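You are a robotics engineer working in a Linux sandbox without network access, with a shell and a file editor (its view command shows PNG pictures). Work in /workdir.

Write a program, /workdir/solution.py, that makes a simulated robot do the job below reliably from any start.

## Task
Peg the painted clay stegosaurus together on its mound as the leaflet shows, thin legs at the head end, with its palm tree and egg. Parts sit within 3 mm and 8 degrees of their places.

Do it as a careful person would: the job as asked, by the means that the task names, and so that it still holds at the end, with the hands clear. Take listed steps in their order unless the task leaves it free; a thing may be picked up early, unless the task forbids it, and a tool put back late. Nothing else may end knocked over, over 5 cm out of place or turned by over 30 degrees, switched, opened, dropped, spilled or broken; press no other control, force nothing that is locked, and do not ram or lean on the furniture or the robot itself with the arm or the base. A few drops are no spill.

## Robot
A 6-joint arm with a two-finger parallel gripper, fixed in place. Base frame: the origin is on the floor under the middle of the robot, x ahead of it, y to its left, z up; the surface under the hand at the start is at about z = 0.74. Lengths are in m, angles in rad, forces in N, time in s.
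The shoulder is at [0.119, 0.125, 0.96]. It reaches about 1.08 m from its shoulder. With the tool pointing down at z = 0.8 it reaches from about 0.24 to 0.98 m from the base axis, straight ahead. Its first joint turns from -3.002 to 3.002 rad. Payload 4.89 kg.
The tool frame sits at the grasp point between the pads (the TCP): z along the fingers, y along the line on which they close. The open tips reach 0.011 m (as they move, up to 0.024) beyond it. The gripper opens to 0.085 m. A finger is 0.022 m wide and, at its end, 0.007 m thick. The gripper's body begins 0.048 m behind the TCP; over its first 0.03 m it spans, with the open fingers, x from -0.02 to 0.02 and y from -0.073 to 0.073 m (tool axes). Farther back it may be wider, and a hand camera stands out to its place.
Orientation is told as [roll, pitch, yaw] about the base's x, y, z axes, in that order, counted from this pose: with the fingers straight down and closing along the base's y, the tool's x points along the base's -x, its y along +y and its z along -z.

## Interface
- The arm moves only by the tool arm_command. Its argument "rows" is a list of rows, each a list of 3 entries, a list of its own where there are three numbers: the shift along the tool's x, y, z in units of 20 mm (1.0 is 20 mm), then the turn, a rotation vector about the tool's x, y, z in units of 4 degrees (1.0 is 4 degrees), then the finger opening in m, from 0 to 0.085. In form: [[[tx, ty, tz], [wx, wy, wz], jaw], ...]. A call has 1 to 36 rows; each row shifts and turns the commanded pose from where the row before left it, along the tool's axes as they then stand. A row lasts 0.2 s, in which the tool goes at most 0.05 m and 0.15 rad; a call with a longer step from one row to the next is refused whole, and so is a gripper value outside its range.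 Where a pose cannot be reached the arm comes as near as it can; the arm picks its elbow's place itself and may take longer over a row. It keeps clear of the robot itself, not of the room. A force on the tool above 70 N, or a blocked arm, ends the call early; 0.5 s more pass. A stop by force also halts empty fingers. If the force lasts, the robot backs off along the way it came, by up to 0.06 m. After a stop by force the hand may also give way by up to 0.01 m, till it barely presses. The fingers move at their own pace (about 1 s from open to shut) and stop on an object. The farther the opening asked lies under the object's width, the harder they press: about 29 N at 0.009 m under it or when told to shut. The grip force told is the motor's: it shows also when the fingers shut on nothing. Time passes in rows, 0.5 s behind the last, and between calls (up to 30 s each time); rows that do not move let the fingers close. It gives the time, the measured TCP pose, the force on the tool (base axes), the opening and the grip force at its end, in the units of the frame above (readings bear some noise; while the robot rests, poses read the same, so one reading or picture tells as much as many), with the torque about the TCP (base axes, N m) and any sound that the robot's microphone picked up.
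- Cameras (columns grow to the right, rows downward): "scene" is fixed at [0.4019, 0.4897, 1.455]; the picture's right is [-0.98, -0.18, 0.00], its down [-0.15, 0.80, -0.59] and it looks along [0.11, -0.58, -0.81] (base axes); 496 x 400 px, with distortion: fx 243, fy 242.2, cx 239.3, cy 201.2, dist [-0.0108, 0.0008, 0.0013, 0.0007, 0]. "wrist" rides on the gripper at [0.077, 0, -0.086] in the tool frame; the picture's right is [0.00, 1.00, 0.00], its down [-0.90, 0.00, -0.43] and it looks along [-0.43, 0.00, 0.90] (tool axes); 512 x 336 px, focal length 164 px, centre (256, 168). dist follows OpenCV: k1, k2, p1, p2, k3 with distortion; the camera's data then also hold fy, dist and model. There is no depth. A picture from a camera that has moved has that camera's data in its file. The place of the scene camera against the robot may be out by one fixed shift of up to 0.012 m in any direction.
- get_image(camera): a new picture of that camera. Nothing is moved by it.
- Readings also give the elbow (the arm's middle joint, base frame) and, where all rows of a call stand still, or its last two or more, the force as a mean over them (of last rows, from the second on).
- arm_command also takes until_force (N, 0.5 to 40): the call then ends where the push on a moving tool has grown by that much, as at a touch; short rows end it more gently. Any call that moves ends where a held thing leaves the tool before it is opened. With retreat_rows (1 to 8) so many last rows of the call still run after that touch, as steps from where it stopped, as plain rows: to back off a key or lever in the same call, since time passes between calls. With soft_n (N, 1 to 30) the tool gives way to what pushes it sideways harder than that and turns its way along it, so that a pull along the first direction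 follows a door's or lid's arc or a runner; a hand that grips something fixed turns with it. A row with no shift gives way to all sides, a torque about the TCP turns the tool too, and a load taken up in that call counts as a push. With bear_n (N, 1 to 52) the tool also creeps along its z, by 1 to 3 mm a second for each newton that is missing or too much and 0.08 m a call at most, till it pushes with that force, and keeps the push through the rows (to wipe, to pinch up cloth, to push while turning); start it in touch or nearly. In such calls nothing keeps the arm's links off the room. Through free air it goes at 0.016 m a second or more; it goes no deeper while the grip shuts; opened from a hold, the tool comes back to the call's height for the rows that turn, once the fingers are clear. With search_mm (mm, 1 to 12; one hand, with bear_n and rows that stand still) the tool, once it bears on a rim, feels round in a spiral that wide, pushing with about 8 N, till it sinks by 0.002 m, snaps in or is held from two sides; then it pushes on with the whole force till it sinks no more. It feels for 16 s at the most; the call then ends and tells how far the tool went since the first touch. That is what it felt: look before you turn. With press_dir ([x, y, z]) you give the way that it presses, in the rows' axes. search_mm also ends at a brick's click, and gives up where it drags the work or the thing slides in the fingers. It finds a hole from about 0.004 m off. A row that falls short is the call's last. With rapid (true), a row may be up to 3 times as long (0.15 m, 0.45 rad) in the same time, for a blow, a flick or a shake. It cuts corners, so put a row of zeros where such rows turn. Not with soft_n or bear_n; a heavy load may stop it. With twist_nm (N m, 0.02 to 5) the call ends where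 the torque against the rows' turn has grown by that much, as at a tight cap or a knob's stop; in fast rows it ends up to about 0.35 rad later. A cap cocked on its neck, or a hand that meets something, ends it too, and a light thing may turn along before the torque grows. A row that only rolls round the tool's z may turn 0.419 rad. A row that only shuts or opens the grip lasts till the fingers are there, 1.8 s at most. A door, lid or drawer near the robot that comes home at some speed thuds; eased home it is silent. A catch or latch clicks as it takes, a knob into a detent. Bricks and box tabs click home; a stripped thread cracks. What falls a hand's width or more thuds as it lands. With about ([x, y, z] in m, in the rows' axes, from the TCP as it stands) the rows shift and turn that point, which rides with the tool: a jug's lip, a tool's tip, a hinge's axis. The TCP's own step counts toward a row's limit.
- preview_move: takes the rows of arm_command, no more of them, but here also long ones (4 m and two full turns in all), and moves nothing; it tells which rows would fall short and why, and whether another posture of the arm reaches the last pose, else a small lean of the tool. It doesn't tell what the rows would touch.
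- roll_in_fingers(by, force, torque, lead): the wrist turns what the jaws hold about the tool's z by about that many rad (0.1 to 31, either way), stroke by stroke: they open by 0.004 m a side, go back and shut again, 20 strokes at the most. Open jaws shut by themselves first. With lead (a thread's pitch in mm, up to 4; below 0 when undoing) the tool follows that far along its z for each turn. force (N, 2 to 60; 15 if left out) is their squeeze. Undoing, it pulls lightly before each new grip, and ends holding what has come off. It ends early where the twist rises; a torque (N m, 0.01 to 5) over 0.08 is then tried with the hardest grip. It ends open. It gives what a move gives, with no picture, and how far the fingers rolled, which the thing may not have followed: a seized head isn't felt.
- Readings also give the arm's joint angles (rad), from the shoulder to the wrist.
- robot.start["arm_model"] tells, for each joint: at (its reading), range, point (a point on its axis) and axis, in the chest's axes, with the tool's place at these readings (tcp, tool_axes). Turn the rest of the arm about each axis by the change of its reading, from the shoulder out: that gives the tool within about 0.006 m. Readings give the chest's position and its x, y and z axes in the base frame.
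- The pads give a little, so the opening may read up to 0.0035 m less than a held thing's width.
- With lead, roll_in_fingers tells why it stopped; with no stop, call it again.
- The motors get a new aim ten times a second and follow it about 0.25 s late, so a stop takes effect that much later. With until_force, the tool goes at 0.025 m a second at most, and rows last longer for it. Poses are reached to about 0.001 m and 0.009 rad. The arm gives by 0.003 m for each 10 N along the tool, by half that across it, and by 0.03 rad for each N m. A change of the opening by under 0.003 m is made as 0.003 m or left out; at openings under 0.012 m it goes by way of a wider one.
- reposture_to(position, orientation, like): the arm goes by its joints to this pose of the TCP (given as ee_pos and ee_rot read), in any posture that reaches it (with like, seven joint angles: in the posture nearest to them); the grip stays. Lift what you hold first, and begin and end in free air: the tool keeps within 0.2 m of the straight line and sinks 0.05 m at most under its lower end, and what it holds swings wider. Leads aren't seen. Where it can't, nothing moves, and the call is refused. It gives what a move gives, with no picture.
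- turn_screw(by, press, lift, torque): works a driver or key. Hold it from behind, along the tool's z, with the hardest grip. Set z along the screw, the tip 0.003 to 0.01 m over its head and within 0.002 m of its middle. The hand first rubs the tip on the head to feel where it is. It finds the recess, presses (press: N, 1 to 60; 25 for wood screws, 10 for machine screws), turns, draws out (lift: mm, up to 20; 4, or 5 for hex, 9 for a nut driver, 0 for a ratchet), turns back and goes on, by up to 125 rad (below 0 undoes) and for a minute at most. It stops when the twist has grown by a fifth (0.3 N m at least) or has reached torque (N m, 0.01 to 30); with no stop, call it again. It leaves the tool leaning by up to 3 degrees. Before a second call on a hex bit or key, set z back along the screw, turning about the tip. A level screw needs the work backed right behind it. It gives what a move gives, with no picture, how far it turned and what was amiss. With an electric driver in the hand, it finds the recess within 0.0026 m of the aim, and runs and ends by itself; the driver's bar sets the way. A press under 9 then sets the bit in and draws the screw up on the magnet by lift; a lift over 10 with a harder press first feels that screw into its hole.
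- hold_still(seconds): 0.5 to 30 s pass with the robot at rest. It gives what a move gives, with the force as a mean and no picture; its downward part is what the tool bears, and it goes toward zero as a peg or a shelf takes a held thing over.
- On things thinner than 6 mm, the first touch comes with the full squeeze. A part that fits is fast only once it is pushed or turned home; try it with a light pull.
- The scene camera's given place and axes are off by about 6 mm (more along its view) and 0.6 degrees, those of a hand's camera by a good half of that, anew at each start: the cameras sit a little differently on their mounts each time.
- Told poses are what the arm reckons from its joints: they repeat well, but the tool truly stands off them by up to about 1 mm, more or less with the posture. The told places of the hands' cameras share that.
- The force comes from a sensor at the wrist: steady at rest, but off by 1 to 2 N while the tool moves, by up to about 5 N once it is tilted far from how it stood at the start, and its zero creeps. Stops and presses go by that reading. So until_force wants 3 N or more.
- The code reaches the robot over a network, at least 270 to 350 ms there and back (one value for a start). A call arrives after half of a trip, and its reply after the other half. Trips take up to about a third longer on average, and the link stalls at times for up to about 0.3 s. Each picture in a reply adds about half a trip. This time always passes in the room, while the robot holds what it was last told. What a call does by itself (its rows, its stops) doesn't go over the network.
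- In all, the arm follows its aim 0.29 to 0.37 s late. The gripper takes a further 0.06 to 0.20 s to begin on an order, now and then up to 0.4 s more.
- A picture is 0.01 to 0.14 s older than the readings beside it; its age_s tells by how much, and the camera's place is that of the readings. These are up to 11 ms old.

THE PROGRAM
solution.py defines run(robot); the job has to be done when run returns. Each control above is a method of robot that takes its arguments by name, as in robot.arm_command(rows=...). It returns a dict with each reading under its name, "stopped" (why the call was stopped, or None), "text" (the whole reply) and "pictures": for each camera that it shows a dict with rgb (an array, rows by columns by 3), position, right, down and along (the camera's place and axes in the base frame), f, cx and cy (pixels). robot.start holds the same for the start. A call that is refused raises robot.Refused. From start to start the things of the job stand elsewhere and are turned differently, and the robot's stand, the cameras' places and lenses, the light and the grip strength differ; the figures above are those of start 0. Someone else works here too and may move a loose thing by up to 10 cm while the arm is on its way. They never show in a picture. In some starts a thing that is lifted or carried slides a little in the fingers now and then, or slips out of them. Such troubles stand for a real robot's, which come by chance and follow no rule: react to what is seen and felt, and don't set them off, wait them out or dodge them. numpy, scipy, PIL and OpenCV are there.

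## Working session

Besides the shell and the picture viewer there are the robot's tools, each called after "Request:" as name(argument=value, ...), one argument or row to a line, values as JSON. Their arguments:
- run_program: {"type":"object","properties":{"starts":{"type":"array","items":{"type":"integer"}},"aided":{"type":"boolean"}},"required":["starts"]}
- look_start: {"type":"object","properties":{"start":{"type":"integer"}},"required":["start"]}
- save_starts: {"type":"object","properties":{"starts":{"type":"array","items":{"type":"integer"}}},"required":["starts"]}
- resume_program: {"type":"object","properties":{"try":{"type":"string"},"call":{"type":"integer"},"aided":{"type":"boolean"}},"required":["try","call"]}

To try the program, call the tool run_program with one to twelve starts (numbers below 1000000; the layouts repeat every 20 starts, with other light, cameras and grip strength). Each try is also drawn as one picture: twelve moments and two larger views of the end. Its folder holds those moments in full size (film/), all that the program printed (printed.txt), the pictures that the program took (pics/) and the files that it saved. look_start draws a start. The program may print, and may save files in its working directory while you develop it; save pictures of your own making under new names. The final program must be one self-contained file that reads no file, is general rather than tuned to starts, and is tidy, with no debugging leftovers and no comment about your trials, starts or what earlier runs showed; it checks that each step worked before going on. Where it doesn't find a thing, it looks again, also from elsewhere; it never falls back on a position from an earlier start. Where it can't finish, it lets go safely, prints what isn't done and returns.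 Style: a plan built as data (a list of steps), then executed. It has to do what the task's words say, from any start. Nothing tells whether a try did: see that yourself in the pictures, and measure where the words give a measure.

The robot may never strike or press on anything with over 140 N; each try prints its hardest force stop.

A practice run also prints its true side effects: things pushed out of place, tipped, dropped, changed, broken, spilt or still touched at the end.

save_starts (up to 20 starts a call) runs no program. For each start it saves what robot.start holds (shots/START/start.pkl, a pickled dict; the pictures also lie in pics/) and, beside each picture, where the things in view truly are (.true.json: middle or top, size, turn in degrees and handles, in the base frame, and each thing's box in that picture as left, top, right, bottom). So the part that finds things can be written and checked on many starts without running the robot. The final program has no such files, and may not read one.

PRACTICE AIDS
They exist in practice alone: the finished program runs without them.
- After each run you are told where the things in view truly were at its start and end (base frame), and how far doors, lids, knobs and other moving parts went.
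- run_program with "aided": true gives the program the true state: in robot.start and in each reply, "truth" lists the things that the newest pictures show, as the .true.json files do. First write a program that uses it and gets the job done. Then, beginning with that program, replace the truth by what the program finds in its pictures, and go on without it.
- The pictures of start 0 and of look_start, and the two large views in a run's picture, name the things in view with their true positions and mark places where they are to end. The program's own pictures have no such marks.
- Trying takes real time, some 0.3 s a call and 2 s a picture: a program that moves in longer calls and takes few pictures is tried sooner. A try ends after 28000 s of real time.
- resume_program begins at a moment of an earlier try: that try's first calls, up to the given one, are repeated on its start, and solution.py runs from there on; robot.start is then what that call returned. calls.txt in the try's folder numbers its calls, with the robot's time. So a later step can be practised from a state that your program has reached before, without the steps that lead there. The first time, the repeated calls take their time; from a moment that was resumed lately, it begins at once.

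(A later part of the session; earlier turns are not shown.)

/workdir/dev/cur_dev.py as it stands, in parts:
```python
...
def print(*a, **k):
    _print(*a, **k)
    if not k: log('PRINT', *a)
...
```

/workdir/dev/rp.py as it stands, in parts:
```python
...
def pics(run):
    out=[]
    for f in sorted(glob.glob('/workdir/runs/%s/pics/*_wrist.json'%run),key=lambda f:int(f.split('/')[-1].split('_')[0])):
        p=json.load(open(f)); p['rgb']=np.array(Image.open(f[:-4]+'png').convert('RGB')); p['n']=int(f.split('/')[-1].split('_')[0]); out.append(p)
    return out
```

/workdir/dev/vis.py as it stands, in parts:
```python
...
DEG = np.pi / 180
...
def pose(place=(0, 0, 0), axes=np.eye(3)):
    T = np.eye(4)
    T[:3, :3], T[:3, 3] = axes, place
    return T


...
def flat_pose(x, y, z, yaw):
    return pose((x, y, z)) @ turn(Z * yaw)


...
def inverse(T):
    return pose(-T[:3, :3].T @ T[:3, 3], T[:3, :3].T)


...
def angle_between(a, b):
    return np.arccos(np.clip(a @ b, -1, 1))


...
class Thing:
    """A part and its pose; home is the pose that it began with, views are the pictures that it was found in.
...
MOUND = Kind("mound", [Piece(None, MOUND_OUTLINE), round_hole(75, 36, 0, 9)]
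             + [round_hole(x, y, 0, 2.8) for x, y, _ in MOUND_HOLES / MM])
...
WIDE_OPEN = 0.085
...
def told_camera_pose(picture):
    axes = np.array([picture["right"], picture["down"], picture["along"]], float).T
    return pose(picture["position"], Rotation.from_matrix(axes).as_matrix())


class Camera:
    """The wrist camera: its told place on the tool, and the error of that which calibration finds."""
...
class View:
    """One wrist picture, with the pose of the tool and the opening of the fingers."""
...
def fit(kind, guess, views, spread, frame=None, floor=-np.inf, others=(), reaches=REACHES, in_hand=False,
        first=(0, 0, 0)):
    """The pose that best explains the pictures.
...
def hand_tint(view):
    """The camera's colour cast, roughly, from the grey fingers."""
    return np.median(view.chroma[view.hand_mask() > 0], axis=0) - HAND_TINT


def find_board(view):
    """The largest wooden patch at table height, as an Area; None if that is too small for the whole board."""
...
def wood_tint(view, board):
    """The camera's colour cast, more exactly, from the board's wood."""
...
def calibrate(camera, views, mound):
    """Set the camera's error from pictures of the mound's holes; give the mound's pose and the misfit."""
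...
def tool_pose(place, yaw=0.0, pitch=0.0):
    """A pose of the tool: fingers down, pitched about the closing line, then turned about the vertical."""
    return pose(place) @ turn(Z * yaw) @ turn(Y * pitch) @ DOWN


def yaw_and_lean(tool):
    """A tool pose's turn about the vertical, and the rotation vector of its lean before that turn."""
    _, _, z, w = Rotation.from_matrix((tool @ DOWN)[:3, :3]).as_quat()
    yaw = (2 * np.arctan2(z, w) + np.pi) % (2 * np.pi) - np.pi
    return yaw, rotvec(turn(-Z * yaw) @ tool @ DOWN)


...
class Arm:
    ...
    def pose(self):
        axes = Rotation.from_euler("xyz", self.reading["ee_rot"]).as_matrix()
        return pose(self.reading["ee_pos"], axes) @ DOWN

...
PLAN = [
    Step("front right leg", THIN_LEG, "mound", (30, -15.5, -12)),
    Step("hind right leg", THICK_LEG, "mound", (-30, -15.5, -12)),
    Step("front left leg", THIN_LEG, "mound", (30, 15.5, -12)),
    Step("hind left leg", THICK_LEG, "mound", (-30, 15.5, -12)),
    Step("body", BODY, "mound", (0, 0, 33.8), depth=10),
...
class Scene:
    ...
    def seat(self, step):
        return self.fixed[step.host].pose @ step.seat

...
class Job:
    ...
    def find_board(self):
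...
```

View /workdir/runs/041_start435/film.png

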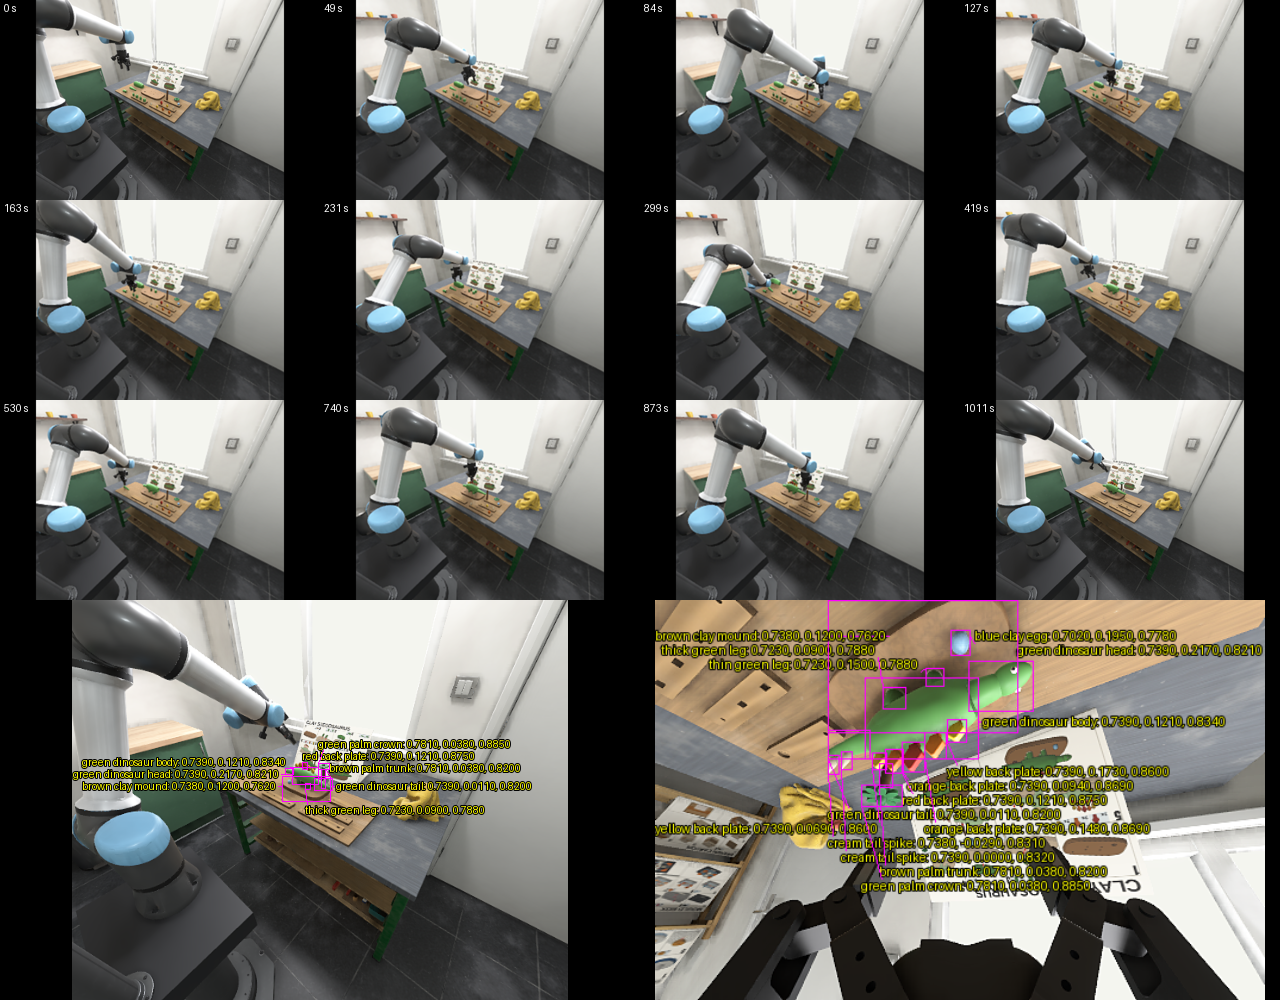

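```bash
cd /workdir/dev && cat rp.py; cat > t60.py <<'EOF'
# per-plate tilt of the finished model, with crops of the inspection views
import sys,glob,cv2
from rp import *
for run in sys.argv[1:]:
    P=pics(run)
    P=P[1:] if P[0]['n']==0 else P
    told=told_camera_pose(P[0])
    mount=inverse(tool_pose((0,0,0)))@pose((0,0,0),told[:3,:3]); mount[:3,3]=(.077,0,-.086)
    cam=Camera(mount)
    v=View(P[0],cam,WIDE_OPEN); cam.tint=hand_tint(v); b=find_board(v); cam.tint=wood_tint(v,b)
    V=[View(p,cam,WIDE_OPEN) for p in P[1:12]]
    T,e=calibrate(cam,V,flat_pose(.738,.12,.772,np.pi/2))
    fixed={'mound':Thing(MOUND,T)}
    for s in PLAN: fixed[s.name]=Thing(s.kind,fixed[s.host].home@s.seat@s.sag)
    E=[(p,View(p,cam,WIDE_OPEN)) for p in P[-7:]]
    E=[w for w in E if abs(np.linalg.norm(yaw_and_lean(w[1].tool)[1])/DEG-35)<2][-3:]
    print(run,[p['n'] for p,_ in E])
    for s in PLAN[4:]:
        if 'plate' not in s.name: continue
        p=fixed[s.name]; others=[q for q in fixed.values() if q is not p and q.kind is not MOUND]
        r=fit(s.kind,p.pose,[w for _,w in E],(1.5,1.5,1.5,4,4,3),others=others)
        D=inverse(p.pose)@r.pose
        from scipy.spatial.transform import Rotation as Ro
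        print('  ',s.name,'shift',np.round(D[:3,3]*1000,1),'turn',np.round(Ro.from_matrix(D[:3,:3]).as_rotvec()/DEG,1),'world tilt %.1f'%(angle_between(r.pose[:3,2],Z)/DEG),'seat tilt %.1f'%(angle_between(p.pose[:3,2],Z)/DEG))
    im=np.hstack([cv2.resize(p['rgb'],None,fx=1.3,fy=1.3,interpolation=cv2.INTER_CUBIC) for p,_ in E])
    cv2.imwrite('/workdir/v/end_%s.png'%run[-3:],im[:,:,::-1])
EOF
python t60.py 041_start444 041_start449 041_start447 041_start443
```

```text
# replay helpers for runs without shots.pkl
import json,glob,numpy as np
from PIL import Image
from vis import *
np.set_printoptions(precision=2,suppress=True,linewidth=200)
def pics(run):
    out=[]
    for f in sorted(glob.glob('/workdir/runs/%s/pics/*_wrist.json'%run),key=lambda f:int(f.split('/')[-1].split('_')[0])):
        p=json.load(open(f)); p['rgb']=np.array(Image.open(f[:-4]+'png').convert('RGB')); p['n']=int(f.split('/')[-1].split('_')[0]); out.append(p)
    return out
041_start444 [344, 346, 348]
   front yellow plate shift [ 1.1 -0.4 -0.3] turn [ 0.  -1.7  0.3] world tilt 1.7 seat tilt 0.0
   front orange plate shift [ 1.3  0.  -0.8] turn [ 0.7 -1.6 -1.7] world tilt 1.8 seat tilt 0.0
   red plate shift [ 1.2 -1.2 -1.1] turn [ 0.  -1.1  2.6] world tilt 1.1 seat tilt 0.0
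   hind orange plate shift [ 1.2 -4.  -0.7] turn [-11.7  -1.2  11.4] world tilt 11.7 seat tilt 0.0
   hind yellow plate shift [1.  0.8 0.4] turn [ 2.7 -1.1  2.6] world tilt 3.0 seat tilt 0.0
041_start449 [346, 348, 350]
   front yellow plate shift [ 1.4 -2.1 -0.6] turn [-0.8 -1.3  2.2] world tilt 1.6 seat tilt 0.0
   front orange plate shift [ 0.5 -1.7 -0.4] turn [-0.9  0.3  2. ] world tilt 1.0 seat tilt 0.0
   red plate shift [ 1.3 -1.5 -0.4] turn [ 0.2 -0.9 -0.1] world tilt 0.9 seat tilt 0.0
   hind orange plate shift [ 1.8 -3.8 -0.6] turn [-9.8 -1.7 14.3] world tilt 9.9 seat tilt 0.0
   hind yellow plate shift [ 0.6 -2.2 -0.3] turn [-1.5 -0.2  1. ] world tilt 1.5 seat tilt 0.0
041_start447 [351, 353, 355]
   front yellow plate shift [1.3 1.3 0.4] turn [ 2.8  1.2 -2.8] world tilt 3.1 seat tilt 0.0
   front orange plate shift [ 2.  -1.  -0.4] turn [-0.1 -0.7  1.7] world tilt 0.7 seat tilt 0.0
   red plate shift [ 1.8 -0.4 -0.4] turn [ 1.  -0.7  1.7] world tilt 1.2 seat tilt 0.0
   hind orange plate shift [ 3.3 -3.3 -1.1] turn [-7.4 -3.6  8.6] world tilt 8.2 seat tilt 0.0
   hind yellow plate shift [ 0.3 -1.3  0. ] turn [-1.2  2.3 -0.9] world tilt 2.6 seat tilt 0.0
041_start443 [365, 367, 369]
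   front yellow plate shift [ 1.5 -0.4 -0.1] turn [ 0.3  0.2 -0. ] world tilt 0.4 seat tilt 0.0
   front orange plate shift [ 1.  -0.4  0.1] turn [ 0.3 -0.1  1.4] world tilt 0.3 seat tilt 0.0
   red plate shift [ 2.1 -0.4  0. ] turn [ 0.5 -1.5  2.5] world tilt 1.6 seat tilt 0.0
   hind orange plate shift [ 2.6 -1.5 -0.8] turn [-2.8 -4.2  4.6] world tilt 5.1 seat tilt 0.0
   hind yellow plate shift [0.9 0.4 0.5] turn [ 2.2 -0.5  1.8] world tilt 2.3 seat tilt 0.0
```

```bash
cd /workdir/dev && python - <<'EOF'
import cv2,numpy as np
from rp import *
rows=[]
for run in ['041_start444','041_start449']:
    P=pics(run)
    print(run,[p['n'] for p in P[-8:]])
a=[cv2.imread('/workdir/v/end_%s.png'%r) for r in ('444','449')]
cv2.imwrite('/workdir/v/end_pair.png',np.vstack(a))
b=[cv2.imread('/workdir/runs/041_start%s/film.png'%r)[600:,640:] for r in ('444','449')]
cv2.imwrite('/workdir/v/end_truth.png',cv2.resize(np.vstack(b),None,fx=1.5,fy=1.5,interpolation=cv2.INTER_CUBIC))
EOF
```

```text
041_start444 [326, 328, 330, 333, 342, 344, 346, 348]
041_start449 [326, 328, 330, 335, 344, 346, 348, 350]
```

View /workdir/v/end_pair.png

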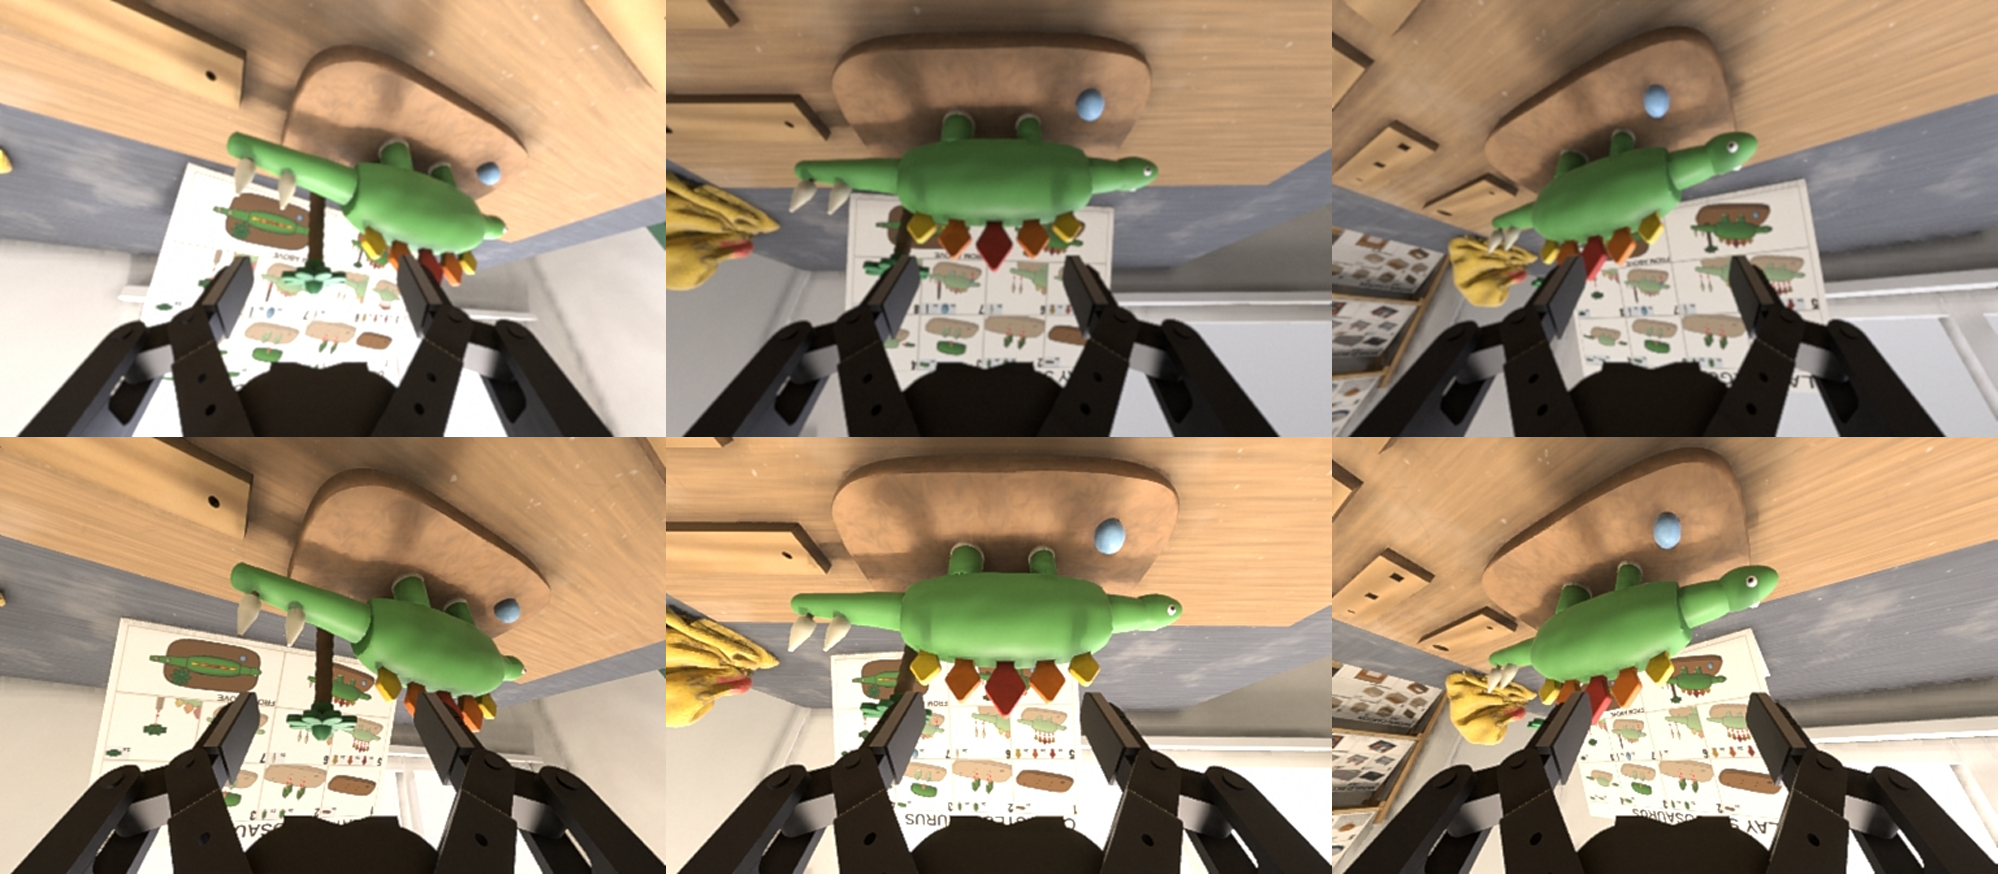

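View /workdir/v/end_truth.png

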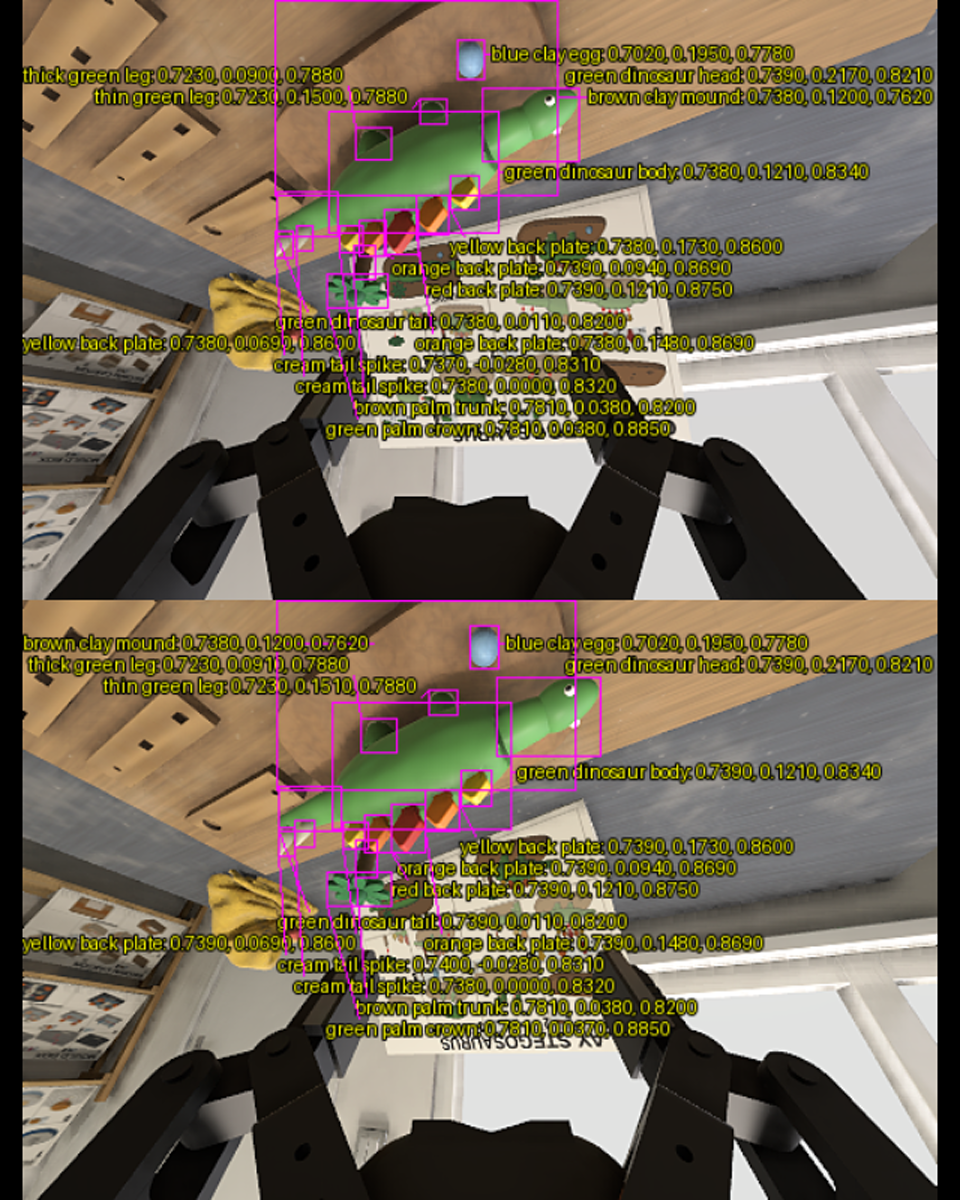

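```bash
cd /workdir; python -m py_compile solution.py && echo compiles; cmp solution.py runs/041_start449/solution.py && echo "same as tried"; grep -nE "open\(|pickle|truth|imwrite|np\.load|np\.save|\bstart [0-9]|run [0-9]{3}|TODO|debug" solution.py; grep -nE "^(import|from) " solution.py; for r in runs/041_*; do echo "$r: $(tr '\n' '|' < $r/printed.txt)"; done
```

```text
compiles
same as tried
7:from collections import namedtuple
8:from itertools import chain, islice, permutations, product
10:import cv2
11:import numpy as np
12:from scipy.optimize import least_squares
13:from scipy.spatial import ConvexHull
14:from scipy.spatial.transform import Rotation
runs/041_start435: body: the body slipped out|tail: the tail was not where it had been seen|tail: the tail slipped out|The stegosaurus is complete.|
runs/041_start440: head: the head was not where it had been seen|The stegosaurus is complete.|
runs/041_start441: The stegosaurus is complete.|
runs/041_start442: The stegosaurus is complete.|
runs/041_start443: The stegosaurus is complete.|
runs/041_start444: The stegosaurus is complete.|
runs/041_start445: head: the head was not where it had been seen|The stegosaurus is complete.|
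runs/041_start446: The stegosaurus is complete.|
runs/041_start447: The stegosaurus is complete.|
runs/041_start448: The stegosaurus is complete.|
runs/041_start449: The stegosaurus is complete.|
runs/041_start47: The stegosaurus is complete.|
```

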